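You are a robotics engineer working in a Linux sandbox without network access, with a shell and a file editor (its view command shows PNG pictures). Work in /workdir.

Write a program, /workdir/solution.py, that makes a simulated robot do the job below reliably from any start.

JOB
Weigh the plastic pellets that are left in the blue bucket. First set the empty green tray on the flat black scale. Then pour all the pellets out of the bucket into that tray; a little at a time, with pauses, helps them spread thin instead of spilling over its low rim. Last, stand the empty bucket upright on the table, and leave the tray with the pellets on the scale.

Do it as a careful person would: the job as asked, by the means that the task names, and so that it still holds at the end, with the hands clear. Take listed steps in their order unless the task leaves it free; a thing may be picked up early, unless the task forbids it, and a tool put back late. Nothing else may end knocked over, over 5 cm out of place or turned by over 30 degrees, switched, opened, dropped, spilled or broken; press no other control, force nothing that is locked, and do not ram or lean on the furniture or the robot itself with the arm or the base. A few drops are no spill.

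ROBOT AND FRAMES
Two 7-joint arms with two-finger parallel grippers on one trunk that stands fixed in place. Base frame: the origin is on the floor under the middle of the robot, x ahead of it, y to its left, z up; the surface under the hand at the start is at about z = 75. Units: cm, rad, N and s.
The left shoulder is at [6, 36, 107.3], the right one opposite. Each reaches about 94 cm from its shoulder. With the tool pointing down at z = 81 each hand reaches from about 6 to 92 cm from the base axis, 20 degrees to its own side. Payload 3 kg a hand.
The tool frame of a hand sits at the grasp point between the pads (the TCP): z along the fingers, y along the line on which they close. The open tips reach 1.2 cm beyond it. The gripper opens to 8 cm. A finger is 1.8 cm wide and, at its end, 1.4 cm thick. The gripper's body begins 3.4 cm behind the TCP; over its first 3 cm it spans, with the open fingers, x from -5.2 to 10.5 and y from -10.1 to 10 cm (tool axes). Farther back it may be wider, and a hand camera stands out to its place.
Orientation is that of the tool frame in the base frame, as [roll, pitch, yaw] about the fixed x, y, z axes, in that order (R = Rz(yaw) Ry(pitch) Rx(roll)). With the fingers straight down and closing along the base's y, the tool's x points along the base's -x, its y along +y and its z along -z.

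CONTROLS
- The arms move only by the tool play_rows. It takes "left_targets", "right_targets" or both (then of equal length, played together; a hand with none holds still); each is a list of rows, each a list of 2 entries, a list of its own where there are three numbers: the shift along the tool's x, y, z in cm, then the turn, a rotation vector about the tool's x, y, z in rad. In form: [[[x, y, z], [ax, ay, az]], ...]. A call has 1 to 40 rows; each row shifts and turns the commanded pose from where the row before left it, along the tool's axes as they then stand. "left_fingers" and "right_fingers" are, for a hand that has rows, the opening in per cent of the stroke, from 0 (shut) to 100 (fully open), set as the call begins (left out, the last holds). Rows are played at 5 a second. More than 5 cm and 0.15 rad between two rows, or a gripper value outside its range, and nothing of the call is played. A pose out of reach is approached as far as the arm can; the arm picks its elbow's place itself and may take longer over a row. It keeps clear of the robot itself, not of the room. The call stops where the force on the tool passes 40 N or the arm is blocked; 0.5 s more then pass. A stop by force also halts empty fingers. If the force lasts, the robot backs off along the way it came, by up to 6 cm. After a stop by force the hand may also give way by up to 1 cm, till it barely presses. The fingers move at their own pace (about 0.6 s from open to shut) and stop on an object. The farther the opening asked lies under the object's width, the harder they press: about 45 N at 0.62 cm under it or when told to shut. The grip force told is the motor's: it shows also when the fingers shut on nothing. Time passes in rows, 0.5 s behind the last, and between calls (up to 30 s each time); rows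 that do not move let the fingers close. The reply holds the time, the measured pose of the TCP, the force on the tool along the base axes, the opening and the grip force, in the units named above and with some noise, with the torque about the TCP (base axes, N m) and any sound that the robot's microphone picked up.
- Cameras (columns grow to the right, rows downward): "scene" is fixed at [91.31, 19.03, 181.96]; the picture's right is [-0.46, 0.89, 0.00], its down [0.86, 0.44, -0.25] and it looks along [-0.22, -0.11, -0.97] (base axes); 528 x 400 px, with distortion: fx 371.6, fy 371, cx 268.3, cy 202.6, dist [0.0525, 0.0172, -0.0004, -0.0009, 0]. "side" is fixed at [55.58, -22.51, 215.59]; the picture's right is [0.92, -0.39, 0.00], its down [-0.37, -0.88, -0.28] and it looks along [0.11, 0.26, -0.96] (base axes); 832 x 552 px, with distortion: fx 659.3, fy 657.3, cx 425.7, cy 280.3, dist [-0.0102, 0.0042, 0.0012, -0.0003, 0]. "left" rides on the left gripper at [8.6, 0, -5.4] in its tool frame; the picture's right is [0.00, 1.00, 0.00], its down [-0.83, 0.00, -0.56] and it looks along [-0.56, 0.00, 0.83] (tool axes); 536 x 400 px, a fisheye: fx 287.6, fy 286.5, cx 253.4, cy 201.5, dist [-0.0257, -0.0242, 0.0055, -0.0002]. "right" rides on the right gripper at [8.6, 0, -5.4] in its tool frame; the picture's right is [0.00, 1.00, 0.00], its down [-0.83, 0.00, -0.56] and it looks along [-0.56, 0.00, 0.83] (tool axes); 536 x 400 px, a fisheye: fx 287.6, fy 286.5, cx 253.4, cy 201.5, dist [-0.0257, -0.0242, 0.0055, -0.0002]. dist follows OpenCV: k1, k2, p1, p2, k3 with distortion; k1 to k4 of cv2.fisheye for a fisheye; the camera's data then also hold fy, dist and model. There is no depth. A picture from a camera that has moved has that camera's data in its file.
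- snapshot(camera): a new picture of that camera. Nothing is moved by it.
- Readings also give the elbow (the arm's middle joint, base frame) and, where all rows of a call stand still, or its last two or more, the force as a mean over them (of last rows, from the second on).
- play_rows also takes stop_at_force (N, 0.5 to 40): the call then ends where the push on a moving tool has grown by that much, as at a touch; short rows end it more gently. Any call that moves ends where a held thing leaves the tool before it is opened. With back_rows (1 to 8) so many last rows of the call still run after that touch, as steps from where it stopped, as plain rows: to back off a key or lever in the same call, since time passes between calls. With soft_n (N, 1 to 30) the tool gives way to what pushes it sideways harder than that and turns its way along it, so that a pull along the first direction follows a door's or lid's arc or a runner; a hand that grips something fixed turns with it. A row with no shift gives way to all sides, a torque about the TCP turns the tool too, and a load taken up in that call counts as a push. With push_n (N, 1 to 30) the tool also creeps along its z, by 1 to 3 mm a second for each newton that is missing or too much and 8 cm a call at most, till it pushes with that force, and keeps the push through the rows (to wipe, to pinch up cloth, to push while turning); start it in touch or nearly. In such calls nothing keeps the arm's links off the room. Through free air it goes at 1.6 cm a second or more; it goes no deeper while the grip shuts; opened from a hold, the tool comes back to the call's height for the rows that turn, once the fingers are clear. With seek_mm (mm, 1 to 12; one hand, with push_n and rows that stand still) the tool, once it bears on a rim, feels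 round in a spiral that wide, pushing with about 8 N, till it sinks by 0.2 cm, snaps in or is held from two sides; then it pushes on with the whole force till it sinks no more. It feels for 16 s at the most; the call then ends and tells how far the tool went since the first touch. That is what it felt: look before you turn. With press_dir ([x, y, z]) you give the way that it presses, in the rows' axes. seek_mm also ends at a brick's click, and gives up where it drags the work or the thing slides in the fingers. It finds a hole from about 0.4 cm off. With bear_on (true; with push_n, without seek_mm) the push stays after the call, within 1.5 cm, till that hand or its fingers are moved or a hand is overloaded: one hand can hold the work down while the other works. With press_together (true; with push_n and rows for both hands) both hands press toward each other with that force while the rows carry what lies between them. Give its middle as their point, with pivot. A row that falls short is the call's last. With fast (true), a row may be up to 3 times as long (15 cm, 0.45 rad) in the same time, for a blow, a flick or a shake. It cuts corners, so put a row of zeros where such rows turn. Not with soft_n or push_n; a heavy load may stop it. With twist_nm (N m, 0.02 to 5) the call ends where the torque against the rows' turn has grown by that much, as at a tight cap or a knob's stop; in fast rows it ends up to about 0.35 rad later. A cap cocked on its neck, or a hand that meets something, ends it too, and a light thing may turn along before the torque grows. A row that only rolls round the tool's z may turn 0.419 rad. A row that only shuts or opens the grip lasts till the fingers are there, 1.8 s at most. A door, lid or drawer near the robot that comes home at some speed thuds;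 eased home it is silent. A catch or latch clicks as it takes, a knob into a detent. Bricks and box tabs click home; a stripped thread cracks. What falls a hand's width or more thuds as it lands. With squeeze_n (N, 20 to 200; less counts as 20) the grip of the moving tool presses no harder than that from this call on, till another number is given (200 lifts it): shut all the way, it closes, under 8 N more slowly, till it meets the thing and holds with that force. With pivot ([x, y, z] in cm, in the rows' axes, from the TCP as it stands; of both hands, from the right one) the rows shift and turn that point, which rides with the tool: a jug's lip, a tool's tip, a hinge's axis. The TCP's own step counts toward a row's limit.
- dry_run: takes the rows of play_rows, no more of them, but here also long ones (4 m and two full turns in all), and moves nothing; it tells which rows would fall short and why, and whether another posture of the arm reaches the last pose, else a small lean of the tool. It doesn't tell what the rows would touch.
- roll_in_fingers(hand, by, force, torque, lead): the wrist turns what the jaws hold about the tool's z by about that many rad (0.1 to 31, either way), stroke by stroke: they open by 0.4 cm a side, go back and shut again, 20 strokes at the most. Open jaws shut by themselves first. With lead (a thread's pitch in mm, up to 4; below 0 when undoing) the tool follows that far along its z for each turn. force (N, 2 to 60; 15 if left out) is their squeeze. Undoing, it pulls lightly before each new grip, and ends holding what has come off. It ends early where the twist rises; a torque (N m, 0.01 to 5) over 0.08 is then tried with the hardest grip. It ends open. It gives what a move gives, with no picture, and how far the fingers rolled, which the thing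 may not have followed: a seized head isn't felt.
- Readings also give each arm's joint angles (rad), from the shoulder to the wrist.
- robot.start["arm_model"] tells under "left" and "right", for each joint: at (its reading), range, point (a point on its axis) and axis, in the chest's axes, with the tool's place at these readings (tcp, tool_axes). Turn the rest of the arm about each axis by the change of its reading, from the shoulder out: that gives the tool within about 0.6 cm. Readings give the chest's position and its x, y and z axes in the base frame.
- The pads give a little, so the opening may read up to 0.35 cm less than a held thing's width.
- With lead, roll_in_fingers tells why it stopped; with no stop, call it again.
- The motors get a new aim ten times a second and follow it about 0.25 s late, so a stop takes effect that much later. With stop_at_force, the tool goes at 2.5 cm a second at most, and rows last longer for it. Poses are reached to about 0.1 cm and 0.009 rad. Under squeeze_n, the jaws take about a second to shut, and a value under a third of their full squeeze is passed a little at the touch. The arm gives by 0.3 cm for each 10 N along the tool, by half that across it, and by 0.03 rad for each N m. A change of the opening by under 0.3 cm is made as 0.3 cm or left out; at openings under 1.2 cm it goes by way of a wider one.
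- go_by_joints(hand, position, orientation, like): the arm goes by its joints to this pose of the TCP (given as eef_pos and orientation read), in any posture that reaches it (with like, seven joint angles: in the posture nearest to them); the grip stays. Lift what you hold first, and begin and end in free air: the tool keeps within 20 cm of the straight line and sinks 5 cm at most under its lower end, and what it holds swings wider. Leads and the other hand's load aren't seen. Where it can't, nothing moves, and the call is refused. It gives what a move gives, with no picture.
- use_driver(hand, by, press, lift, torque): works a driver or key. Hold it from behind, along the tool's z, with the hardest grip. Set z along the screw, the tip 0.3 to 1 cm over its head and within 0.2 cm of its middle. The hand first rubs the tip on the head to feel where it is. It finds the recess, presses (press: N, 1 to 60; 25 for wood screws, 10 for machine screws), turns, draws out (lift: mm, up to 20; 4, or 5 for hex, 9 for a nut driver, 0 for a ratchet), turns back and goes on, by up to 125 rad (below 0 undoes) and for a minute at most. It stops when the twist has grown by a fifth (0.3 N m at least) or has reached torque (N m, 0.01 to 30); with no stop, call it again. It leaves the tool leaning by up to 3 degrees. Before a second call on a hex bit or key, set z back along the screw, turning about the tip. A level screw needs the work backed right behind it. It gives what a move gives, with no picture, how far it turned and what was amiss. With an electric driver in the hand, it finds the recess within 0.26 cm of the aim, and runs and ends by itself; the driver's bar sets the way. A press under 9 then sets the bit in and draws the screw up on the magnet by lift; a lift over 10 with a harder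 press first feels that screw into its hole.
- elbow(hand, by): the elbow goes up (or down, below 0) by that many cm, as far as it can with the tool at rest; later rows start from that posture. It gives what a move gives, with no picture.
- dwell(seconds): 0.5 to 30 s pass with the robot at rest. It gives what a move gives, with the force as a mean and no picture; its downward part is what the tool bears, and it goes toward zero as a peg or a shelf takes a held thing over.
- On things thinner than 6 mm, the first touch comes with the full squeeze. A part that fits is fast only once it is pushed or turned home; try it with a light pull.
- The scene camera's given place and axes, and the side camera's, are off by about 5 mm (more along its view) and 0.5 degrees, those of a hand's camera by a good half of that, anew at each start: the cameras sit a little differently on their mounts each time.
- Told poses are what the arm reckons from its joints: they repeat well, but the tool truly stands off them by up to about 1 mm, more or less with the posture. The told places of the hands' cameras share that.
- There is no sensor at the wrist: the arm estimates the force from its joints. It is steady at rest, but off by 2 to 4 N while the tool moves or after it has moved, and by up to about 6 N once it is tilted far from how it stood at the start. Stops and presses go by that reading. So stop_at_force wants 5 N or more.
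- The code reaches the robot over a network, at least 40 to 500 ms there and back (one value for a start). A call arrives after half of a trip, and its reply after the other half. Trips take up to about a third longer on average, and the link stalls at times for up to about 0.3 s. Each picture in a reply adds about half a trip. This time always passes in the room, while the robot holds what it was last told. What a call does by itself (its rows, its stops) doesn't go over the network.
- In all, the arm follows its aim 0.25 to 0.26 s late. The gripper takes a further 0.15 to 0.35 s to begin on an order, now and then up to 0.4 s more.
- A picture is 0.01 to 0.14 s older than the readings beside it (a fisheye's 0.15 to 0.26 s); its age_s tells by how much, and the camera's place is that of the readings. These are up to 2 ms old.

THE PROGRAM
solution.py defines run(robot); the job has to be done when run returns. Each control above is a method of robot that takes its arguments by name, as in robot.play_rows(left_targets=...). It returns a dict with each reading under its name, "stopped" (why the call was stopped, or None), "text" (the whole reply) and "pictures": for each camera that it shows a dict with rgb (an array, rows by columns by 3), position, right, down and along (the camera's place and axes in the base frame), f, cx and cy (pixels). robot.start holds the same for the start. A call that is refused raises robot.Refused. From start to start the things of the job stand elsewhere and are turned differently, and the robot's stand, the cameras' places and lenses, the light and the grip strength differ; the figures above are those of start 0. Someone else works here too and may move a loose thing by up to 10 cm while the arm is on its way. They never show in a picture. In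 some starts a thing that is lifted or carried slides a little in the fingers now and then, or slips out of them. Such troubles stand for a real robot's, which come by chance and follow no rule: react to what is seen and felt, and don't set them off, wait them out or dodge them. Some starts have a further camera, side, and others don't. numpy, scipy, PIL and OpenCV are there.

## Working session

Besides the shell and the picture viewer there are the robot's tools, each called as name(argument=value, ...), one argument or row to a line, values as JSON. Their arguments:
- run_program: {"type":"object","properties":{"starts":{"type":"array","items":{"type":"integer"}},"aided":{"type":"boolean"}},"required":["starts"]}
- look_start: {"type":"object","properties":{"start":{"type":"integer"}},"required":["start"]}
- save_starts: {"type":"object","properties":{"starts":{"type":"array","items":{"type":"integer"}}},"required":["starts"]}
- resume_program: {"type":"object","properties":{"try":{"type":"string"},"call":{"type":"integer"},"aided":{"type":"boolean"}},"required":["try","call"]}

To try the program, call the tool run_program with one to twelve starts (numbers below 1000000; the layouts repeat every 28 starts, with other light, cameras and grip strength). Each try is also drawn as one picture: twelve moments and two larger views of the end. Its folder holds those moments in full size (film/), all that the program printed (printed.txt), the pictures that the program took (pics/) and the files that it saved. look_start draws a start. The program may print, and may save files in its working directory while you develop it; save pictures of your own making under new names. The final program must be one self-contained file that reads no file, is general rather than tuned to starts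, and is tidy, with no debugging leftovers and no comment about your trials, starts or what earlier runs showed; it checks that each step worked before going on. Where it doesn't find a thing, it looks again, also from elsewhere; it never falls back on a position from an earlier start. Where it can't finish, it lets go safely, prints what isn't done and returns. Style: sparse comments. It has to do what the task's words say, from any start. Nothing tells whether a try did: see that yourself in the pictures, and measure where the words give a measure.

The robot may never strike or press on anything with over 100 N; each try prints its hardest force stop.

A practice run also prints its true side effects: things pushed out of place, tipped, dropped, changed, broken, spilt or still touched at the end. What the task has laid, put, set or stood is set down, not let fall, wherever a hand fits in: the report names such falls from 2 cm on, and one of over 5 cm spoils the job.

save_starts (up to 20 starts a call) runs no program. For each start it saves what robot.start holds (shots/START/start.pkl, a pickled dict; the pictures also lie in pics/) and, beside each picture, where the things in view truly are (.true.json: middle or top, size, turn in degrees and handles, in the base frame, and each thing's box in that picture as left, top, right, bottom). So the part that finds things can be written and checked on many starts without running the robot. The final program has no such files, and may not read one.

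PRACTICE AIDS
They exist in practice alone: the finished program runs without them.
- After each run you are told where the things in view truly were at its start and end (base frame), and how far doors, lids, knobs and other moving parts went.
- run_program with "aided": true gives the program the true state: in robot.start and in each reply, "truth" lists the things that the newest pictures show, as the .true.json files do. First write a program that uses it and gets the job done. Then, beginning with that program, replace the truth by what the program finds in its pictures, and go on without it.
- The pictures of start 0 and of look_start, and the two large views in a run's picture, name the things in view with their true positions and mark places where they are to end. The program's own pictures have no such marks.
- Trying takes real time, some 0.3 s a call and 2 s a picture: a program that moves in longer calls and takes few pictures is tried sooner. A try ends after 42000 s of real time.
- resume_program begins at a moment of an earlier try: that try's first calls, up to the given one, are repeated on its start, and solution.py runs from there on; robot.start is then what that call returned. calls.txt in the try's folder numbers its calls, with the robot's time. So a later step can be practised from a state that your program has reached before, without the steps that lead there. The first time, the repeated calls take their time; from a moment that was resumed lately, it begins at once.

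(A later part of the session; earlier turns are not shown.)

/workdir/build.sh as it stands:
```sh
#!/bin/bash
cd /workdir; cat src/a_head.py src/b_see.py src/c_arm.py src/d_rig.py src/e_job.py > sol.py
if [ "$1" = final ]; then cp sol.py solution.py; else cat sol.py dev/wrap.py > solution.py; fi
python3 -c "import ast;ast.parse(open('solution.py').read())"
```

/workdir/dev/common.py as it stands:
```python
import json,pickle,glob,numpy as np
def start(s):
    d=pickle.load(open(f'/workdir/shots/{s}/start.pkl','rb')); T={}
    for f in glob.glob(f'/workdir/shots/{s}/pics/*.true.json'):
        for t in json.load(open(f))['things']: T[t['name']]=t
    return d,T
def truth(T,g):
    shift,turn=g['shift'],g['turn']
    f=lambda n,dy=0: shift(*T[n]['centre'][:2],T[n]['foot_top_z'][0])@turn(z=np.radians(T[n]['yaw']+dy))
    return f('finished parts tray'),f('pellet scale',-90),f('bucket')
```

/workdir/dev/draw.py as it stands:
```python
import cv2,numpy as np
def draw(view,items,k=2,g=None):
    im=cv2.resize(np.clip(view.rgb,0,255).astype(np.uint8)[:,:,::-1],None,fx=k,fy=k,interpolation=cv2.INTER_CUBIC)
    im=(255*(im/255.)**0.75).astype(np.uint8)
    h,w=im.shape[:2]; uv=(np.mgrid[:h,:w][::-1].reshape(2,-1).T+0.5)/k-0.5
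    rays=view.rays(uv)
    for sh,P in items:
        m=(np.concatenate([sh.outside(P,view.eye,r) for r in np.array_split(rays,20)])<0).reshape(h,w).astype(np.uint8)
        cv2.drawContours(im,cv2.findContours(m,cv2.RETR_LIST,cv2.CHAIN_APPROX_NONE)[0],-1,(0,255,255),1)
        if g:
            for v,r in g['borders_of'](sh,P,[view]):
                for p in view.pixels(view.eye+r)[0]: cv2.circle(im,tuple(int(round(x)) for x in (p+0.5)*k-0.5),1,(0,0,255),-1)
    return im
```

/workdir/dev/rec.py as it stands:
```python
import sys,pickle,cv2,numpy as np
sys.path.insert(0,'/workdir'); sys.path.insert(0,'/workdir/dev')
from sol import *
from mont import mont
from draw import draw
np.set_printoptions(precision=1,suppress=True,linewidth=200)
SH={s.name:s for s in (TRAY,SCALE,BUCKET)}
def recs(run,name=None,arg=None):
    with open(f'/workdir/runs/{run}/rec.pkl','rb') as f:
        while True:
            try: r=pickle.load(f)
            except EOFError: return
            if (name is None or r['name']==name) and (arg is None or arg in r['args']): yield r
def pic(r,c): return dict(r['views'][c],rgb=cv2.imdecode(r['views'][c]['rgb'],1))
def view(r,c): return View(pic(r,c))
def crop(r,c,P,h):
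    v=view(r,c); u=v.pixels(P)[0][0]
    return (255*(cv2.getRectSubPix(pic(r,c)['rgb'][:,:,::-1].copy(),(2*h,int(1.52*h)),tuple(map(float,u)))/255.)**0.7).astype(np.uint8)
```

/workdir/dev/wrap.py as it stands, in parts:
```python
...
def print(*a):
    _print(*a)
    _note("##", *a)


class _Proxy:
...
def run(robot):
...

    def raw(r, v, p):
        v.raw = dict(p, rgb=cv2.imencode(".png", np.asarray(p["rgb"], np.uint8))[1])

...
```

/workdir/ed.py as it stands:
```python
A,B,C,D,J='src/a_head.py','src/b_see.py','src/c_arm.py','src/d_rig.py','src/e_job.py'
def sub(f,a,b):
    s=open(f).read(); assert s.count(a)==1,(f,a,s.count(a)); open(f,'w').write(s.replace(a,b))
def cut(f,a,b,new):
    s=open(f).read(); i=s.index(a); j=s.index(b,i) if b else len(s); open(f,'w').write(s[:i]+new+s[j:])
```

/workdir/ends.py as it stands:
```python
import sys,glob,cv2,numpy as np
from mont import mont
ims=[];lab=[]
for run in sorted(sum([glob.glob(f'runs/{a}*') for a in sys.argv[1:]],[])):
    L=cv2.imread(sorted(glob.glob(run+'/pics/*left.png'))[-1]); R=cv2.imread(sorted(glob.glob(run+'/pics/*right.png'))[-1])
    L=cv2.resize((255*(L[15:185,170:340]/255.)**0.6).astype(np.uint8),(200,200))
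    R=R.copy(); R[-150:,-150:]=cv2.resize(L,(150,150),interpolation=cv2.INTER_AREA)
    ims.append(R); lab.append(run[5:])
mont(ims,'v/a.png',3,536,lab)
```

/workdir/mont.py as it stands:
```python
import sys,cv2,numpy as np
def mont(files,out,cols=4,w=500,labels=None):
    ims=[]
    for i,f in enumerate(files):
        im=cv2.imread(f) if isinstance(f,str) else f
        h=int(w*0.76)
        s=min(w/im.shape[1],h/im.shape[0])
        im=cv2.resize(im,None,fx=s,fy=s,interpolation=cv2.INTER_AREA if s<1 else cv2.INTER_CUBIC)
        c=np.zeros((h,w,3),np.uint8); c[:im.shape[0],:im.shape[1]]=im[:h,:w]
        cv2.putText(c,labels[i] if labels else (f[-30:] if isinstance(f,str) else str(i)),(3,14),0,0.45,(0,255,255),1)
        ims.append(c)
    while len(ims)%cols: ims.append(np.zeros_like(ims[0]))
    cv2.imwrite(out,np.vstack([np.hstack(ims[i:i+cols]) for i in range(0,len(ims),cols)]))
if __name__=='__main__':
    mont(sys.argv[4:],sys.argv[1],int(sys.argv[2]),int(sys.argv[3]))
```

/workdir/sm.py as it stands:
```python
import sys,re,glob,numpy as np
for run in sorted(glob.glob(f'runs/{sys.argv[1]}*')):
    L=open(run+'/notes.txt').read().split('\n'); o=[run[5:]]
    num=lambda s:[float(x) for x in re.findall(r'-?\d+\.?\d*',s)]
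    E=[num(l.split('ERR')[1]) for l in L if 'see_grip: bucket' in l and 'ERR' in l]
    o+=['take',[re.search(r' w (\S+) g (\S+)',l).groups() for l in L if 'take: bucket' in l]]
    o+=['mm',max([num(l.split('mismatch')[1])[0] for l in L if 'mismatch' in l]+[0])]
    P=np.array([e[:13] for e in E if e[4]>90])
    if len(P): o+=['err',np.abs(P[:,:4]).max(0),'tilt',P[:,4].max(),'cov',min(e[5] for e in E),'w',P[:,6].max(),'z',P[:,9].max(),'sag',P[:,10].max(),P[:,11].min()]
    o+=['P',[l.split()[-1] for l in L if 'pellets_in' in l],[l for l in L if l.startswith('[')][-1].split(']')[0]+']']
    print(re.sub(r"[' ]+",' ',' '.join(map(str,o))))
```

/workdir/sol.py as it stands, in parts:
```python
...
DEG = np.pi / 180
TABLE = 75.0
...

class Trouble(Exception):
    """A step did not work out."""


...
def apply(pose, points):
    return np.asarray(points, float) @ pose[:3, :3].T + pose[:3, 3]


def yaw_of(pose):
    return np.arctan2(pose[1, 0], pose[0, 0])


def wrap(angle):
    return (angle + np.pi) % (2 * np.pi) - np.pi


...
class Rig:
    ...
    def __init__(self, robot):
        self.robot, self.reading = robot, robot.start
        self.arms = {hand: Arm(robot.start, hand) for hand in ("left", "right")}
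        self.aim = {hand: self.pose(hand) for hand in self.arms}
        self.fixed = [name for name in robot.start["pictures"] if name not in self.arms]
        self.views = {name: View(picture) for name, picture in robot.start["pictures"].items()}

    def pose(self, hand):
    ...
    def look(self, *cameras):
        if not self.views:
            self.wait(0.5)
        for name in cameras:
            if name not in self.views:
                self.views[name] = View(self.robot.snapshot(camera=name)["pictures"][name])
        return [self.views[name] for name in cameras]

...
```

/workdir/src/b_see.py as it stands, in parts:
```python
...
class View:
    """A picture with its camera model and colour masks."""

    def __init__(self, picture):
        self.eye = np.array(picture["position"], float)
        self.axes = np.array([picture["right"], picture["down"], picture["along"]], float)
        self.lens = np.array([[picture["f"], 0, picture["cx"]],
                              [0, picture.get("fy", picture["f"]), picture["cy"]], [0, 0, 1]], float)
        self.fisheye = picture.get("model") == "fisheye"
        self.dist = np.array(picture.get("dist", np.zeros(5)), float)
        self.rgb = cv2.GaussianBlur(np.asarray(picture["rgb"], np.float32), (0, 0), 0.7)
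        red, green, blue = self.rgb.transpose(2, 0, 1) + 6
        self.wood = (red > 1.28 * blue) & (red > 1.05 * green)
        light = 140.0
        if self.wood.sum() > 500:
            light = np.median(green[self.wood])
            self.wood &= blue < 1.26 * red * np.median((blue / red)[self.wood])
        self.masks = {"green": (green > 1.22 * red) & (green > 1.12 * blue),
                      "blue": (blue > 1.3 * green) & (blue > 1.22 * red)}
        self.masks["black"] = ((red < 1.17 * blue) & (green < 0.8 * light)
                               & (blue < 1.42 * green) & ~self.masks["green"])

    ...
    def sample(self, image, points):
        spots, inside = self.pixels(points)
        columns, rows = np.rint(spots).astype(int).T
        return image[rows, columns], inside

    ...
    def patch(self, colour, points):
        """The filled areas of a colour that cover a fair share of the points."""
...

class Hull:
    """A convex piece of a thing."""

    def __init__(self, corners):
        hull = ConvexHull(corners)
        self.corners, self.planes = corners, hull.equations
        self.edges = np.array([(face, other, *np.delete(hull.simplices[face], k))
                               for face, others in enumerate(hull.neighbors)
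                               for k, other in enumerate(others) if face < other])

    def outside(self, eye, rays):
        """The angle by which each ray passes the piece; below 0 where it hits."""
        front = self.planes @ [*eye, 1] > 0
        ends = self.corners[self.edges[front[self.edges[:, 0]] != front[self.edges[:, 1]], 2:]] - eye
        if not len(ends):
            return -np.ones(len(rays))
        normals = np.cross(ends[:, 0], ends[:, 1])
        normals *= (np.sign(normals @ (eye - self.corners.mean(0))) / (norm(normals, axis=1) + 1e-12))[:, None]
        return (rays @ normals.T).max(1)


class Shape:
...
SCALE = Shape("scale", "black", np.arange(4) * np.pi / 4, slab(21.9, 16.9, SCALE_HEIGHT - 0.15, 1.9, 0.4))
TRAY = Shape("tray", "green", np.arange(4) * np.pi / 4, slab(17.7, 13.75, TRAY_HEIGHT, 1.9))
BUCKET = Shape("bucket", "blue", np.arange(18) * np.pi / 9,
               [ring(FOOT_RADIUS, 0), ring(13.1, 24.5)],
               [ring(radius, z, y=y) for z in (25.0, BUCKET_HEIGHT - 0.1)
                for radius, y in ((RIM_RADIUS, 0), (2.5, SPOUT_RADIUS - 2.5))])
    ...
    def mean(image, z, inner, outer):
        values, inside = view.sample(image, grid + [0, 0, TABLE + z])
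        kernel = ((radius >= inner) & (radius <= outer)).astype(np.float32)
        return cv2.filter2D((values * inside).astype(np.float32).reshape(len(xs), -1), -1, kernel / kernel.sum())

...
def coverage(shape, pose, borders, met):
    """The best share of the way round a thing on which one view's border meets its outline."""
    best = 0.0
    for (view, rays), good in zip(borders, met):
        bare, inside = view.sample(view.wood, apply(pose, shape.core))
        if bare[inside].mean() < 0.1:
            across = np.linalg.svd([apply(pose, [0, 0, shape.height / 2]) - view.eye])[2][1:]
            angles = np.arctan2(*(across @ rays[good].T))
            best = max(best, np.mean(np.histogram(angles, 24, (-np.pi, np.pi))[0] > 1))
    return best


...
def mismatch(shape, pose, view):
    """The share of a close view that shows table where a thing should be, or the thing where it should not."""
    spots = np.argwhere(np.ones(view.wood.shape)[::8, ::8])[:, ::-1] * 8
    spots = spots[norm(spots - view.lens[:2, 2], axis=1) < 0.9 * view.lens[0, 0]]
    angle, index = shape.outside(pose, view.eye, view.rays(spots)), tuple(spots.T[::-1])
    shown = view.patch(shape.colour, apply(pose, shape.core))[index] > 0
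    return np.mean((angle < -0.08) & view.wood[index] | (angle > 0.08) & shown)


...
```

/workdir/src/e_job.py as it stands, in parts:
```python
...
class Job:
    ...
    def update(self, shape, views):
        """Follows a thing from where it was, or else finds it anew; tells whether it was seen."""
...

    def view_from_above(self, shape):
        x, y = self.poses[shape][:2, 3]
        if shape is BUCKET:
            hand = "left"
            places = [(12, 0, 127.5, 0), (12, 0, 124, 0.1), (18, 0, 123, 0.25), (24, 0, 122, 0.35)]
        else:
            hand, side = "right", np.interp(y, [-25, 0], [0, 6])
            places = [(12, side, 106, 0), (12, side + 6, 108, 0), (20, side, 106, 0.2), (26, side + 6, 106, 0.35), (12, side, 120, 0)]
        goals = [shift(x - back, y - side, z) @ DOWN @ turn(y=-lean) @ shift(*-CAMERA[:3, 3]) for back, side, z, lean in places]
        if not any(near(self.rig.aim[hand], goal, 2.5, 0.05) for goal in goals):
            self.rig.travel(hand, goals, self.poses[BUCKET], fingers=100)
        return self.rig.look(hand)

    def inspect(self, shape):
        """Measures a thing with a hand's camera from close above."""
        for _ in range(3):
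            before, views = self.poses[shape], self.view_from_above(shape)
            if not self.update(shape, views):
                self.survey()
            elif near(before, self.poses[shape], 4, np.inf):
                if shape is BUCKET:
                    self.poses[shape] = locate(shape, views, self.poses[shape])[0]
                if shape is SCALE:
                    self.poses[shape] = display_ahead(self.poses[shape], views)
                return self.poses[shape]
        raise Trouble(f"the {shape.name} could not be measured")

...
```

save_starts(
  starts=[539,540,541,542,543,544,545,546,547,548,549,550,551,552,553,554,555,556,557,558],
)

```text
shots/539: start.pkl, pics/000_scene.true.json, pics/000_right.true.json, pics/000_left.true.json, pics/000_side.true.json
shots/540: start.pkl, pics/000_scene.true.json, pics/000_right.true.json, pics/000_left.true.json, pics/000_side.true.json
shots/541: start.pkl, pics/000_scene.true.json, pics/000_right.true.json, pics/000_left.true.json, pics/000_side.true.json
shots/542: start.pkl, pics/000_scene.true.json, pics/000_right.true.json, pics/000_left.true.json, pics/000_side.true.json
shots/543: start.pkl, pics/000_scene.true.json, pics/000_right.true.json, pics/000_left.true.json, pics/000_side.true.json
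shots/544: start.pkl, pics/000_scene.true.json, pics/000_right.true.json, pics/000_left.true.json, pics/000_side.true.json
shots/545: start.pkl, pics/000_scene.true.json, pics/000_right.true.json, pics/000_left.true.json, pics/000_side.true.json
shots/546: start.pkl, pics/000_scene.true.json, pics/000_right.true.json, pics/000_left.true.json, pics/000_side.true.json
shots/547: start.pkl, pics/000_scene.true.json, pics/000_right.true.json, pics/000_left.true.json, pics/000_side.true.json
shots/548: start.pkl, pics/000_scene.true.json, pics/000_right.true.json, pics/000_left.true.json, pics/000_side.true.json
shots/549: start.pkl, pics/000_scene.true.json, pics/000_right.true.json, pics/000_left.true.json, pics/000_side.true.json
shots/550: start.pkl, pics/000_scene.true.json, pics/000_right.true.json, pics/000_left.true.json, pics/000_side.true.json
shots/551: start.pkl, pics/000_scene.true.json, pics/000_right.true.json, pics/000_left.true.json, pics/000_side.true.json
shots/552: start.pkl, pics/000_scene.true.json, pics/000_right.true.json, pics/000_left.true.json, pics/000_side.true.json
shots/553: start.pkl, pics/000_scene.true.json, pics/000_right.true.json, pics/000_left.true.json, pics/000_side.true.json
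shots/554: start.pkl, pics/000_scene.true.json, pics/000_right.true.json, pics/000_left.true.json, pics/000_side.true.json
shots/555: start.pkl, pics/000_scene.true.json, pics/000_right.true.json, pics/000_left.true.json, pics/000_side.true.json
shots/556: start.pkl, pics/000_scene.true.json, pics/000_right.true.json, pics/000_left.true.json, pics/000_side.true.json
shots/557: start.pkl, pics/000_scene.true.json, pics/000_right.true.json, pics/000_left.true.json, pics/000_side.true.json
shots/558: start.pkl, pics/000_scene.true.json, pics/000_right.true.json, pics/000_left.true.json, pics/000_side.true.json
```

```bash
cd /workdir && cat > dev/h8.py <<'E'
from rec import *
from common import *
import os
S=sorted(map(int,os.listdir('/workdir/shots')))
grid=np.array([(x,y,TABLE) for x in np.arange(45,95.) for y in np.arange(-40,45.)])
out={}
for s in S:
    d,T=start(s); tray,scale,B=truth(T,globals())
    for c,p in d['pictures'].items():
        v=View(p); col,ins=v.sample(v.rgb,grid); col=col[ins]+6
        w=(col[:,0]>1.28*col[:,2])&(col[:,0]>1.05*col[:,1])
        m=np.median(col[w],0)
        def med(P):
            col,ins=v.sample(v.rgb,P); return np.median(col[ins]+6,0) if ins.sum()>10 else np.full(3,np.nan)
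        k=med(apply(scale,SCALE.core)); b=med(apply(B,BUCKET.core)); t=med(apply(tray,TRAY.core))
        out.setdefault(c,[]).append([s,m[0]/m[1],m[2]/m[1],m[1],w.mean(),k[0]/k[2],k[2]/k[1],k[1]/m[1],b[2]/b[1],b[2]/b[0],t[1]/t[0],t[1]/t[2]])
np.set_printoptions(precision=2)
for c,a in out.items():
    a=np.array(a); print(c,'s r/g b/g g share | k r/b b/g g/w | b b/g b/r | t g/r g/b'); print(np.nanpercentile(a,[0,5,50,95,100],axis=0)); print(a[a[:,0]==66]); i=np.argsort(a[:,1]/a[:,2]); print(a[i[:4],0],a[i[-4:],0])
pickle.dump(out,open('/tmp/cast.pkl','wb'))
E
python3 dev/h8.py
```

```text
scene s r/g b/g g share | k r/b b/g g/w | b b/g b/r | t g/r g/b
[[  0.     1.08   0.68 117.08   0.47   0.77   0.99   0.28   1.03   1.01   1.72   1.3 ]
 [  4.95   1.13   0.69 128.18   0.5    0.82   1.     0.29   1.14   1.17   1.82   1.38]
 [508.5    1.19   0.72 146.84   0.62   0.93   1.06   0.33   1.43   1.79   1.96   1.45]
 [553.05   1.24   0.76 170.25   0.73   1.02   1.13   0.47   1.74   2.64   2.09   1.53]
 [558.     1.27   0.81 195.34   0.76   1.06   1.17   0.6    1.88   3.02   2.25   1.59]]
[[ 66.     1.24   0.69 145.21   0.63   0.95   1.06   0.29   1.3    1.6    1.86   1.51]]
[ 12. 502. 515.  28.] [ 27. 528.   7.   8.]
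right s r/g b/g g share | k r/b b/g g/w | b b/g b/r | t g/r g/b
[[  0.     1.08   0.67 112.73   0.56   0.79   1.01   0.26   1.53   1.98   1.85   1.41]
 [  4.95   1.14   0.69 125.89   0.63   0.84   1.02   0.29   1.59   2.09   1.92   1.42]
 [508.5    1.19   0.72 144.81   0.69   0.92   1.07   0.32   1.69   2.33   2.04   1.48]
 [553.05   1.25   0.75 174.58   0.79   1.01   1.13   0.34   1.78   2.55   2.14   1.54]
 [558.     1.27   0.77 190.61   0.82   1.05   1.16   0.35   1.84   2.65   2.35   1.57]]
[[ 66.     1.21   0.7  159.18   0.7    0.96   1.04   0.32   1.68   2.25   1.93   1.49]]
[ 24. 548.  38. 558.] [ 21. 554. 528.  25.]
left s r/g b/g g share | k r/b b/g g/w | b b/g b/r | t g/r g/b
[[  0.     1.05   0.68  98.76   0.02   0.28   0.99   0.27   1.44   1.88   1.47   1.24]
 [  4.95   1.12   0.72 130.41   0.26   0.42   1.02   0.29   1.51   1.96   1.63   1.3 ]
 [508.5    1.18   0.75 151.64   0.53   0.89   1.09   0.32   1.7    2.6    1.85   1.41]
 [553.05   1.23   0.79 177.09   0.69   0.99   1.79   0.36   1.85   3.16   2.03   1.53]
 [558.     1.36   0.81 216.44   0.75   1.13   1.99   0.43   1.96   3.5    2.18   1.69]]
[[ 66.     1.36   0.68 145.57   0.59   1.13   0.99   0.32   1.68   2.28   1.49   1.5 ]]
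[513. 503.  38.   2.] [545.  27. 546.  66.]
side s r/g b/g g share | k r/b b/g g/w | b b/g b/r | t g/r g/b
[[  0.     1.12   0.66 107.24   0.     0.7    0.96   0.27   1.01   1.     1.76   1.28]
 [  4.95   1.15   0.68 129.02   0.48   0.82   1.01   0.28   1.12   1.18   1.84   1.41]
 [508.5    1.19   0.72 145.27   0.62   0.92   1.07   0.31   1.51   1.91   2.01   1.48]
 [553.05   1.25   0.75 168.87   0.73   1.03   1.13   0.47   1.82   2.78   2.22   1.57]
 [558.     1.29   0.76 185.34   0.79   1.09   1.15   0.56   1.91   3.01   2.39   1.65]]
[[ 66.     1.19   0.7  185.34   0.64   0.97   1.02   0.3    1.37   1.53   2.17   1.56]]
[549. 519.  33.   1.] [501. 528. 522. 513.]
numpy/_core/fromnumeric.py:3860: RuntimeWarning: Mean of empty slice.
  return _methods._mean(a, axis=axis, dtype=dtype,
numpy/_core/_methods.py:136: RuntimeWarning: invalid value encountered in divide
  ret = um.true_divide(
```

```bash
cd /workdir && python3 - <<'E'
from ed import *
sub(B,'def __init__(self, picture):','def __init__(self, picture, gains=1):')
sub(B,'cv2.GaussianBlur(np.asarray(picture["rgb"], np.float32), (0, 0), 0.7)','cv2.GaussianBlur(np.float32(np.minimum(picture["rgb"] * np.float32(gains), 255)), (0, 0), 0.7)')
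sub(B,'''class Hull:''','''def colour_gains(view):
    """Gains for red, green and blue that take a strong cast off a camera, judged by the table's wood."""
    colours, inside = view.sample(view.rgb + 6, list(itertools.product(range(45, 95), range(-40, 45), [TABLE])))
    wood = colours[inside & (colours[:, 0] > 1.2 * colours[:, 2])]
    tint = np.median(wood / wood[:, 1:2], 0) if len(wood) > 100 else WOOD_TINT
    return np.clip(tint, WOOD_TINT - 0.03, WOOD_TINT + 0.03) / tint


class Hull:''')
sub(A,'''

class Trouble''','''WOOD_TINT = np.array([1.19, 1.0, 0.73])


class Trouble''')
sub(B,'''    best = 0.0
    for (view, rays), good in zip(borders, met):
        bare, inside = view.sample(view.wood, apply(pose, shape.core))
        if bare[inside].mean() < 0.1:''','''    best, core = 0.0, apply(pose, shape.core)
    for (view, rays), good in zip(borders, met):
        bare, inside = view.sample(view.wood & (view.patch(shape.colour, core) == 0), core)
        if np.sum(bare & inside) < 0.1 * inside.sum():''')
sub(B,'''np.mean((angle < -0.08) & view.wood[index] | (angle > 0.08) & shown)''','''np.mean(np.where(shown, angle > 0.08, (angle < -0.08) & view.wood[index]))''')
sub(D,'''        self.views = {name: View(picture) for name, picture in robot.start["pictures"].items()}
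''','''        self.gains = {name: colour_gains(View(picture)) for name, picture in robot.start["pictures"].items()}
        self.views = {name: View(picture, self.gains[name]) for name, picture in robot.start["pictures"].items()}
''')
sub(D,'''["pictures"][name])''','''["pictures"][name], self.gains[name])''')
sub('dev/wrap.py','''    def raw(r, v, p):
        v.raw = dict(p, rgb''','''    def raw(r, v, p, g=1):
        v.raw = dict(p, gains=g, rgb''')
sub('dev/rec.py','return View(pic(r,c))',"return View(pic(r,c),r['views'][c].get('gains',1))")
E
./build.sh; cat > dev/h9.py <<'E'
from rec import *
from common import *
import os
class F:
    def __init__(s,d): s.start=d
S=sorted(map(int,os.listdir('/workdir/shots')))
for s in S[int(sys.argv[1])::2]:
    d,T=start(s); tr=dict(zip((TRAY,SCALE,BUCKET),truth(T,globals())))
    for side in (0,1):
        dd=dict(d,pictures={k:v for k,v in d['pictures'].items() if side or k!='side'})
        j=Job(F(dd)); V=j.rig.look('left','right',*j.rig.fixed); o=[]
        for sh in (SCALE,TRAY,BUCKET):
            if not j.update(sh,V): o.append(sh.name+' unseen'); j.poses[sh]=tr[sh]; continue
            k=2 if sh is TRAY else 1
            e=norm(j.poses[sh][:3,3]-tr[sh][:3,3]); a=abs(wrap(k*(yaw_of(j.poses[sh])-yaw_of(tr[sh]))))/k/DEG
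            if e>1.2 or a>(15 if sh is BUCKET else 4): o.append(f'{sh.name} {e:.1f} {a:.0f}')
        if o: print(s,side,*o,flush=True)
E
(python3 dev/h9.py 0 > /tmp/o1 2>&1 & python3 dev/h9.py 1 > /tmp/o2 2>&1; wait; cat /tmp/o1 /tmp/o2)
```

```text
24 0 scale 0.7 180
529 0 bucket 0.4 130
531 0 bucket 0.1 95
535 0 bucket unseen
535 1 bucket unseen
547 0 bucket 0.6 89
547 1 bucket 0.5 89
555 0 bucket unseen
1 1 bucket 0.2 93
11 0 bucket 0.7 92
25 0 bucket 0.5 127
25 1 bucket 0.5 127
520 0 bucket 0.6 126
526 0 bucket unseen
530 0 bucket 0.5 145
558 0 bucket 0.4 37
```

```bash
cd /workdir && python3 - <<'E'
from ed import *
sub(J,'''    def view_from_above(self, shape):
        x, y = self.poses[shape][:2, 3]
''','''    def view_from_above(self, shape, aside=(0, 0)):
        x, y = self.poses[shape][:2, 3] + aside
''')
sub(J,'''        for _ in range(3):
            before, views = self.poses[shape], self.view_from_above(shape)
''','''        for aside in ((0, 0), (-3, 2), (2, -3)):
            before, views = self.poses[shape], self.view_from_above(shape, aside)
''')
E
./build.sh; python3 sm.py 019 2>&1 | cut -c1-260; python3 ends.py 019; grep -n "bucket\|##\|!!" runs/019_start47/notes.txt | sed -n 3,32p | cut -c1-190
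```

```text
019_start17 take [( 0.41 , 40.0 ), ( 0.41 , 40.5 )] mm 0.0 err [0.9 0.6 0.4 3. ] tilt 138.0 cov 0.67 w 0.41 z 23.3 sag 2.0 -1.0 P [ 0 , 0 , 0.65 ] [244 333s]
019_start47 take [( 0.4 , 31.1 ), ( 0.4 , 30.6 ), ( 0.4 , 30.9 )] mm 0.0 err [0.9 1. 0.5 1. ] tilt 137.0 cov 0.54 w 0.51 z 24.5 sag 4.0 -1.0 P [ 0 , 0 , 0.59 ] [304 315s]
019_start65 take [( 0.4 , 24.3 )] mm 0.0 err [1.1 0.7 0.6 1. ] tilt 138.0 cov 0.67 w 0.55 z 24.1 sag 6.0 -2.0 P [ 0 , 0 , 0.59 ] [201 256s]
019_start66 take [] mm 0.0 P [] [45 69s]
019_start67 take [( 0.4 , 21.7 )] mm 0.0 err [0.2 0.7 0.7 1. ] tilt 137.0 cov 0.79 w 0.73 z 24.1 sag 11.0 -4.0 P [ 0 , 0 , 0.55 ] [217 227s]
019_start68 take [( 0.4 , 33.1 )] mm 0.0 err [1.2 0.5 0.7 1. ] tilt 138.0 cov 0.71 w 0.45 z 24.2 sag 4.0 -2.0 P [ 0 , 0 , 0.57 ] [217 318s]
019_start70 take [( 0.4 , 40.9 )] mm 0.0 err [1. 0.8 0.7 1. ] tilt 138.0 cov 0.62 w 0.4 z 24.1 sag 2.0 -1.0 P [ 0 , 0 , 0.58 ] [216 252s]
019_start71 take [( 0.4 , 20.9 )] mm 0.401 err [0.5 0.5 0.2 1. ] tilt 138.0 cov 0.71 w 0.56 z 23.6 sag 7.0 -4.0 P [ 0 , 0 , 0.57 ] [221 265s]
16:[47 56s] confirm: bucket [65.  35.4 88.2] yaw 1 tilt 0.0 ERR [0.  0.4 0. ] 1 tilt 0 cov 0.54
18:[55 67s] take: bucket [65.  35.4 88.2] yaw 1 tilt 0.0 ERR [ 0.1 -0.  -0.1] -0 tilt 0 w 0.4 g 31.1 bail [-5.7  0.5 -1.7]
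19:[59 70s] see_grip: bucket [64.4 35.3 90.4] yaw 1 tilt 3.5 ERR [-0.2  0.4  1.5] -0 tilt 4 cov 0.67 w 0.46 grip [ -5.6 -11.6  23.8] [-1. -3. -1.] bail [-5.8  0.8 -0.9]
20:[63 73s] see_grip: bucket [64.  35.5 90.5] yaw 0 tilt 3.8 ERR [-1.   0.7  0.8] 0 tilt 4 cov 0.71 w 0.46 grip [ -5.7 -11.6  24.4] [-1. -7. -1.] bail [-5.7  0.8 -0.9]
22:[67 77s] see_grip: bucket [ 66.2  30.9 100.9] yaw 1 tilt 8.5 ERR [0.3 0.9 0.4] -0 tilt 13 cov 0.62 w 0.46 grip [ -5.6 -11.6  25.4] [ 2. -2. -1.] bail [-5.8  0.8 -0.9]
23:[71 80s] see_grip: bucket [64.7 34.9 99.5] yaw 0 tilt 1.9 ERR [ 0.4  0.5 -0. ] -1 tilt 6 cov 0.67 w 0.46 grip [ -5.6 -11.5  25.6] [ 0. -1. -1.] bail [-5.8  0.7 -0.9]
24:[75 84s] see_grip: bucket [64.5 35.2 91. ] yaw -0 tilt 0.8 ERR [ 0.2  0.4 -0.2] -1 tilt 4 cov 0.96 w 0.46 grip [ -5.6 -11.5  25.7] [-0. -1. -1.] bail [-5.8  0.8 -0.9]
25:  !![76] stopped in row 18 (left hand): the force on the tool changed by as much as was asked; the commanded pose now l
26:## Starting over: the bucket has slid down to its rim
28:[83 93s] update: bucket [64.2 35.6 88.2] yaw -1 tilt 0.0 ERR [0.1 0.2 0. ] -2 tilt 0 cov 0.92
30:[89 100s] update: bucket [63.8 35.7 88.2] yaw 2 tilt 0.0 ERR [-0.3  0.3  0. ] 1 tilt 0 cov 1.0
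32:[93 107s] confirm: bucket [64.2 35.8 88.2] yaw 2 tilt 0.0 ERR [0.1 0.4 0. ] 1 tilt 0 cov 0.54
34:[101 118s] take: bucket [64.2 35.8 88.2] yaw 2 tilt 0.0 ERR [ 0.1 -0.  -0.1] 0 tilt 0 w 0.4 g 30.6 bail [-5.8  0.5 -1.7]
35:[105 121s] see_grip: bucket [63.8 35.6 90.9] yaw 2 tilt 2.3 ERR [-0.1 -0.1 -0.2] -1 tilt 1 cov 0.96 w 0.4 grip [ -5.6 -11.6  23.1] [-1. -2. -0.] bail [-5.8  0.5 -1.7]
36:[109 124s] see_grip: bucket [63.4 35.6 90.9] yaw 0 tilt 2.5 ERR [-0.3  0.  -0.2] -1 tilt 2 cov 0.92 w 0.4 grip [ -5.7 -11.6  23.1] [-1. -4. -1.] bail [-5.7  0.5 -1.6]
38:[113 128s] see_grip: bucket [64.  30.9 99. ] yaw 0 tilt 7.8 ERR [0.5 1.7 1.2] 0 tilt 16 cov 0.54 w 0.62 grip [ -5.7 -11.6  25.2] [-0. -5. -1.] bail [-5.7  0.8 -0.2]
40:[117 132s] see_grip: bucket [ 65.6  18.3 102.2] yaw 0 tilt 29.3 ERR [ 0.7  1.3 -0.2] -1 tilt 37 cov 0.79 w 0.59 grip [ -5.7 -11.5  26. ] [ 0. -5. -1.] bail [-5.7  0.8 -0.3]
41:[121 135s] see_grip: bucket [ 65.   26.4 101.6] yaw 1 tilt 16.4 ERR [ 1.1  1.2 -0. ] -0 tilt 24 cov 0.58 w 0.59 grip [ -5.7 -11.5  26.3] [ 0. -3. -1.] bail [-5.8  0.9 -0.2]
42:[125 138s] see_grip: bucket [63.4 35.8 99.6] yaw 0 tilt 2.1 ERR [0.7 1.4 0.2] -1 tilt 10 cov 0.58 w 0.59 grip [ -5.7 -11.5  26.3] [-0. -4. -1.] bail [-5.8  0.8 -0.3]
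43:[129 142s] see_grip: bucket [63.3 35.7 91. ] yaw 0 tilt 1.8 ERR [0.3 1.6 0.3] -1 tilt 10 cov 0.58 w 0.62 grip [ -5.7 -11.5  26.2] [-1. -6. -1.] bail [-5.7  0.7 -0.2]
44:  !![130] stopped in row 17 (left hand): the force on the tool changed by as much as was asked; the commanded pose now l
45:## Starting over: the bucket has slid down to its rim
47:[137 152s] update: bucket [63.4 35.2 88.2] yaw -2 tilt 0.0 ERR [0.  0.1 0. ] -3 tilt 0 cov 0.96
49:[146 163s] update: bucket [63.1 35.3 88.2] yaw 2 tilt 0.0 ERR [-0.3  0.2  0. ] 1 tilt 0 cov 1.0
51:[150 170s] confirm: bucket [63.4 35.4 88.2] yaw 1 tilt 0.0 ERR [0.  0.3 0. ] 0 tilt 0 cov 0.54
53:[158 180s] take: bucket [63.4 35.4 88.2] yaw 1 tilt 0.0 ERR [-0.1 -0.1 -0.1] 0 tilt 0 w 0.4 g 30.9 bail [-5.8  0.5 -1.6]
54:[162 183s] see_grip: bucket [63.4 35.4 90.9] yaw 1 tilt 0.5 ERR [0.1 0.2 0. ] 0 tilt 2 cov 0.83 w 0.42 grip [ -5.6 -11.6  23.5] [-0. -0. -0.] bail [-5.8  0.6 -1.6]
55:[166 186s] see_grip: bucket [63.  35.4 91. ] yaw 0 tilt 0.1 ERR [ 0.   0.3 -0.2] 0 tilt 2 cov 0.83 w 0.42 grip [ -5.6 -11.6  23.7] [ 0. -0. -0.] bail [-5.9  0.5 -1.5]
57:[170 190s] see_grip: bucket [ 63.9  30.7 100.8] yaw 0 tilt 7.3 ERR [ 0.4  0.3 -0.6] 0 tilt 9 cov 0.62 w 0.42 grip [ -5.6 -11.6  24.3] [1. 1. 0.] bail [-5.8  0.5 -1.5]
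59:[174 194s] see_grip: bucket [ 64.8  18.4 103. ] yaw -0 tilt 28.6 ERR [ 0.1 -0.1 -0.4] 1 tilt 29 cov 0.79 w 0.4 grip [ -5.6 -11.6  23.8] [0. 0. 0.] bail [-5.8  0.5 -1.6]
```

View /workdir/v/a.png

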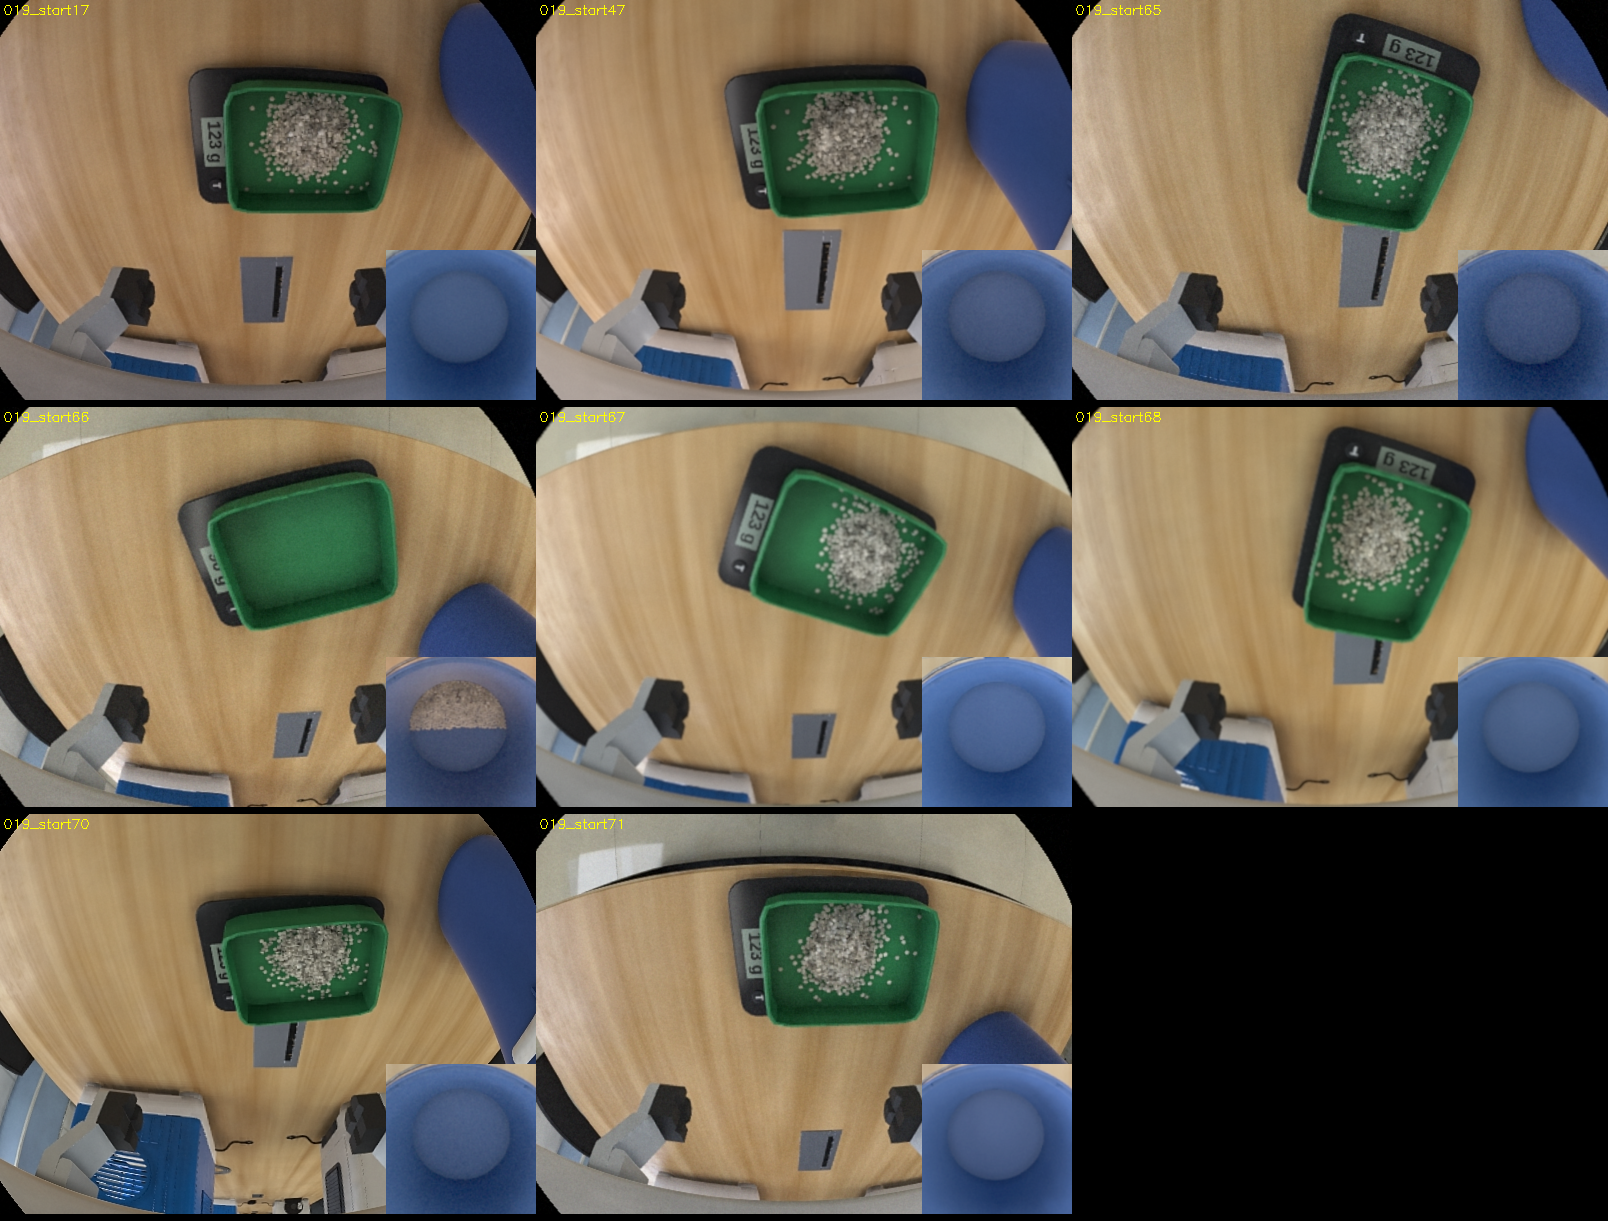

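run_program(
  starts=[66,513,528,545,526,535,555,503],
  aided=true,
)

```text
start 66: the program ran to its end; ended at 297 s after 201 calls; force stops 0; side effects: none; picture: runs/023_start66/film.png
truly, at the start (base frame, cm): finished parts tray middle [68.0, -23.0, 77.0], turned 0.0 degrees; pellet scale middle [55.5, 1.9, 75.9], turned 16.0 degrees; bucket middle [70.0, 35.0, 88.2], turned 0.0 degrees; aisle row first table top top [139.0, 7.0, 75.0], turned 0.0 degrees; bucket handle middle [70.0, 21.7, 98.8], turned to 93.0 degrees (shut 93.0, open -93.0); pellet scale tare button middle [63.1, -4.9, 76.9], slid to -0.0 (shut 0.0, open 0.2)
truly, at the end (base frame, cm): finished parts tray middle [55.3, 3.3, 78.8], turned 106.0 degrees; pellet scale middle [55.5, 1.9, 75.9], turned 16.0 degrees; bucket middle [70.0, 35.1, 88.2], turned 0.0 degrees; aisle row first table top top [139.0, 7.0, 75.0], turned 0.0 degrees; pellet scale tare button middle [63.1, -4.9, 76.9], slid to -0.0 (shut 0.0, open 0.2); bucket handle middle [70.0, 21.8, 98.8], turned to 93.0 degrees (shut 93.0, open -93.0)
truly, parts that move: bucket handle turns from 93 (shut) to -93 (open) degrees: 93 at the start, 84.6 to 93 on the way, 93 at the end; pellet scale tare button slides from 0 (shut) to 2 (open) mm: -0 at the start, -0 to -0 on the way, -0 at the end
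Done.

start 513: the program ran to its end; ended at 320 s after 221 calls; force stops 0; side effects: none; picture: runs/023_start513/film.png
truly, at the start (base frame, cm): finished parts tray middle [73.0, -28.0, 77.0], turned 0.0 degrees; pellet scale middle [77.9, 1.3, 75.9], turned -103.0 degrees; bucket middle [59.1, 28.1, 88.2], turned 4.0 degrees; aisle row first table top top [144.0, 2.0, 75.0], turned 0.0 degrees; bucket handle middle [60.0, 14.9, 98.8], turned to 93.0 degrees (shut 93.0, open -93.0); pellet scale tare button middle [68.3, -2.2, 76.9], slid to -0.0 (shut 0.0, open 0.2)
truly, at the end (base frame, cm): finished parts tray middle [79.6, 0.8, 78.8], turned -13.0 degrees; pellet scale middle [77.9, 1.3, 75.9], turned -103.0 degrees; bucket middle [58.5, 28.3, 88.2], turned 0.0 degrees; aisle row first table top top [144.0, 2.0, 75.0], turned 0.0 degrees; pellet scale tare button middle [68.3, -2.2, 76.9], slid to -0.0 (shut 0.0, open 0.2); bucket handle middle [58.6, 15.0, 98.8], turned to 93.0 degrees (shut 93.0, open -93.0)
truly, parts that move: bucket handle turns from 93 (shut) to -93 (open) degrees: 93 at the start, 87.3 to 93 on the way, 93 at the end; pellet scale tare button slides from 0 (shut) to 2 (open) mm: -0 at the start, -0 to -0 on the way, -0 at the end
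Starting over: the tray is no longer where it was
Done.

start 528: the program ran to its end; ended at 230 s after 201 calls; force stops 0; side effects: none; picture: runs/023_start528/film.png
truly, at the start (base frame, cm): finished parts tray middle [68.0, -28.0, 77.0], turned 0.0 degrees; pellet scale middle [86.6, 0.8, 75.9], turned 178.0 degrees; bucket middle [70.0, 30.0, 88.2], turned 0.0 degrees; aisle row first table top top [139.0, 2.0, 75.0], turned 0.0 degrees; bucket handle middle [70.0, 16.7, 98.8], turned to 93.0 degrees (shut 93.0, open -93.0); pellet scale tare button middle [81.4, 9.6, 76.9], slid to -0.0 (shut 0.0, open 0.2)
truly, at the end (base frame, cm): finished parts tray middle [86.2, -1.4, 78.8], turned 90.0 degrees; pellet scale middle [86.6, 0.8, 75.9], turned 178.0 degrees; bucket middle [69.5, 30.1, 88.2], turned -1.0 degrees; aisle row first table top top [139.0, 2.0, 75.0], turned 0.0 degrees; bucket handle middle [69.3, 16.8, 98.8], turned to 93.0 degrees (shut 93.0, open -93.0); pellet scale tare button middle [81.4, 9.6, 76.9], slid to -0.0 (shut 0.0, open 0.2)
truly, parts that move: bucket handle turns from 93 (shut) to -93 (open) degrees: 93 at the start, 87.5 to 93 on the way, 93 at the end; pellet scale tare button slides from 0 (shut) to 2 (open) mm: -0 at the start, -0 to -0 on the way, -0 at the end
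Done.

start 545: the program ran to its end; ended at 327 s after 289 calls; force stops 0; side effects: none; picture: runs/023_start545/film.png
truly, at the start (base frame, cm): finished parts tray middle [68.0, -28.0, 77.0], turned 0.0 degrees; pellet scale middle [70.0, -2.0, 75.9], turned 90.0 degrees; bucket middle [57.6, 25.4, 88.2], turned 174.0 degrees; aisle row first table top top [139.0, 2.0, 75.0], turned 0.0 degrees; bucket handle middle [59.1, 38.6, 98.8], turned to 93.0 degrees (shut 93.0, open -93.0)
truly, at the end (base frame, cm): finished parts tray middle [68.2, -2.5, 78.8], turned 0.0 degrees; pellet scale middle [70.0, -2.0, 75.9], turned 90.0 degrees; bucket middle [57.0, 25.9, 88.2], turned 0.0 degrees; aisle row first table top top [139.0, 2.0, 75.0], turned 0.0 degrees; bucket handle middle [57.0, 12.6, 98.8], turned to 93.0 degrees (shut 93.0, open -93.0); pellet scale tare button middle [78.6, 3.5, 76.9], slid to -0.0 (shut 0.0, open 0.2)
truly, parts that move: bucket handle turns from 93 (shut) to -93 (open) degrees: 93 at the start, 87 to 93 on the way, 93 at the end; pellet scale tare button slides from 0 (shut) to 2 (open) mm: -0 at the start, -0 to -0 on the way, -0 at the end
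  !![21] stopped in row 5 (right hand): the held thing left the tool; the commanded pose is now the measured one
Starting over: the tray slipped out of the fingers
  !![51] stopped in row 5 (right hand): the held thing left the tool; the commanded pose is now the measured one
Starting over: the tray slipped out of the fingers
Done.

start 526: the program ran to its end; ended at 290 s after 257 calls; force stops 0; side effects: none; picture: runs/023_start526/film.png
truly, at the start (base frame, cm): finished parts tray middle [53.0, -23.0, 77.0], turned 0.0 degrees; pellet scale middle [72.8, 10.3, 75.9], turned 88.0 degrees; bucket middle [39.1, 24.6, 88.2], turned -84.0 degrees; aisle row first table top top [124.0, 7.0, 75.0], turned 0.0 degrees; bucket handle middle [25.9, 23.3, 98.8], turned to 93.0 degrees (shut 93.0, open -93.0)
truly, at the end (base frame, cm): finished parts tray middle [71.0, 10.4, 78.8], turned -2.0 degrees; pellet scale middle [72.8, 10.3, 75.9], turned 88.0 degrees; bucket middle [48.3, 33.3, 88.2], turned 0.0 degrees; aisle row first table top top [124.0, 7.0, 75.0], turned 0.0 degrees; bucket handle middle [48.2, 20.0, 98.8], turned to 93.0 degrees (shut 93.0, open -93.0); pellet scale tare button middle [81.6, 15.5, 76.9], slid to -0.0 (shut 0.0, open 0.2)
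truly, parts that move: bucket handle turns from 93 (shut) to -93 (open) degrees: 93 at the start, 82.1 to 93 on the way, 93 at the end; pellet scale tare button slides from 0 (shut) to 2 (open) mm: -0 at the start, -0 to -0 on the way, -0 at the end
Starting over: the fingers met something at the tray
Starting over: the bucket has slid down to its rim
Done.

start 535: the program ran to its end; ended at 282 s after 207 calls; force stops 0; side effects: none; picture: runs/023_start535/film.png
truly, at the start (base frame, cm): finished parts tray middle [68.0, -33.0, 77.0], turned 0.0 degrees; pellet scale middle [70.0, -7.0, 75.9], turned 90.0 degrees; bucket middle [58.7, 20.0, 88.2], turned -85.0 degrees; aisle row first table top top [139.0, -3.0, 75.0], turned 0.0 degrees; bucket handle middle [45.5, 18.9, 98.8], turned to 93.0 degrees (shut 93.0, open -93.0); pellet scale tare button middle [78.6, -1.5, 76.9], slid to -0.0 (shut 0.0, open 0.2)
truly, at the end (base frame, cm): finished parts tray middle [68.1, -7.0, 78.8], turned 1.0 degrees; pellet scale middle [70.0, -7.0, 75.9], turned 90.0 degrees; bucket middle [58.5, 20.3, 88.2], turned 2.0 degrees; aisle row first table top top [139.0, -3.0, 75.0], turned 0.0 degrees; bucket handle middle [58.9, 7.0, 98.8], turned to 93.0 degrees (shut 93.0, open -93.0); pellet scale tare button middle [78.6, -1.5, 76.9], slid to -0.0 (shut 0.0, open 0.2)
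truly, parts that move: bucket handle turns from 93 (shut) to -93 (open) degrees: 93 at the start, 86.4 to 93 on the way, 93 at the end; pellet scale tare button slides from 0 (shut) to 2 (open) mm: -0 at the start, -0 to -0 on the way, -0 at the end
Done.

start 555: the program ran to its end; ended at 285 s after 223 calls; force stops 0; side effects: none; picture: runs/023_start555/film.png
truly, at the start (base frame, cm): finished parts tray middle [63.0, -23.0, 77.0], turned 0.0 degrees; pellet scale middle [45.9, -2.8, 75.9], turned -87.0 degrees; bucket middle [50.3, 28.0, 88.2], turned 7.0 degrees; aisle row first table top top [134.0, 7.0, 75.0], turned 0.0 degrees; bucket handle middle [52.0, 14.8, 98.8], turned to 93.0 degrees (shut 93.0, open -93.0); pellet scale tare button middle [37.6, -8.7, 76.9], slid to -0.0 (shut 0.0, open 0.2)
truly, at the end (base frame, cm): finished parts tray middle [47.7, -2.6, 78.8], turned 3.0 degrees; pellet scale middle [45.9, -2.8, 75.9], turned -87.0 degrees; bucket middle [49.2, 27.6, 88.2], turned 0.0 degrees; aisle row first table top top [134.0, 7.0, 75.0], turned 0.0 degrees; bucket handle middle [49.2, 14.3, 98.8], turned to 93.0 degrees (shut 93.0, open -93.0); pellet scale tare button middle [37.6, -8.7, 76.9], slid to -0.0 (shut 0.0, open 0.2)
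truly, parts that move: bucket handle turns from 93 (shut) to -93 (open) degrees: 93 at the start, 86.9 to 93 on the way, 93 at the end; pellet scale tare button slides from 0 (shut) to 2 (open) mm: -0 at the start, -0 to -0 on the way, -0 at the end
Starting over: the fingers met something at the tray
Done.

start 503: the program ran to its end; ended at 321 s after 231 calls; force stops 0; side effects: none; picture: runs/023_start503/film.png
truly, at the start (base frame, cm): finished parts tray middle [63.0, -28.0, 77.0], turned 0.0 degrees; pellet scale middle [53.8, 1.0, 75.9], turned -81.0 degrees; bucket middle [65.0, 30.0, 88.2], turned 0.0 degrees; aisle row first table top top [134.0, 2.0, 75.0], turned 0.0 degrees; bucket handle middle [65.0, 16.7, 98.8], turned to 93.0 degrees (shut 93.0, open -93.0); pellet scale tare button middle [46.2, -5.8, 76.9], slid to -0.0 (shut 0.0, open 0.2)
truly, at the end (base frame, cm): finished parts tray middle [55.7, 1.4, 78.8], turned 9.0 degrees; pellet scale middle [53.8, 1.0, 75.9], turned -81.0 degrees; bucket middle [64.7, 30.1, 88.2], turned -1.0 degrees; aisle row first table top top [134.0, 2.0, 75.0], turned 0.0 degrees; pellet scale tare button middle [46.2, -5.8, 76.9], slid to -0.0 (shut 0.0, open 0.2); bucket handle middle [64.5, 16.8, 98.8], turned to 93.0 degrees (shut 93.0, open -93.0)
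truly, parts that move: bucket handle turns from 93 (shut) to -93 (open) degrees: 93 at the start, 87.5 to 93 on the way, 93 at the end; pellet scale tare button slides from 0 (shut) to 2 (open) mm: -0 at the start, -0 to -0 on the way, -0 at the end
Starting over: the tray slipped out of the fingers
Done.
```

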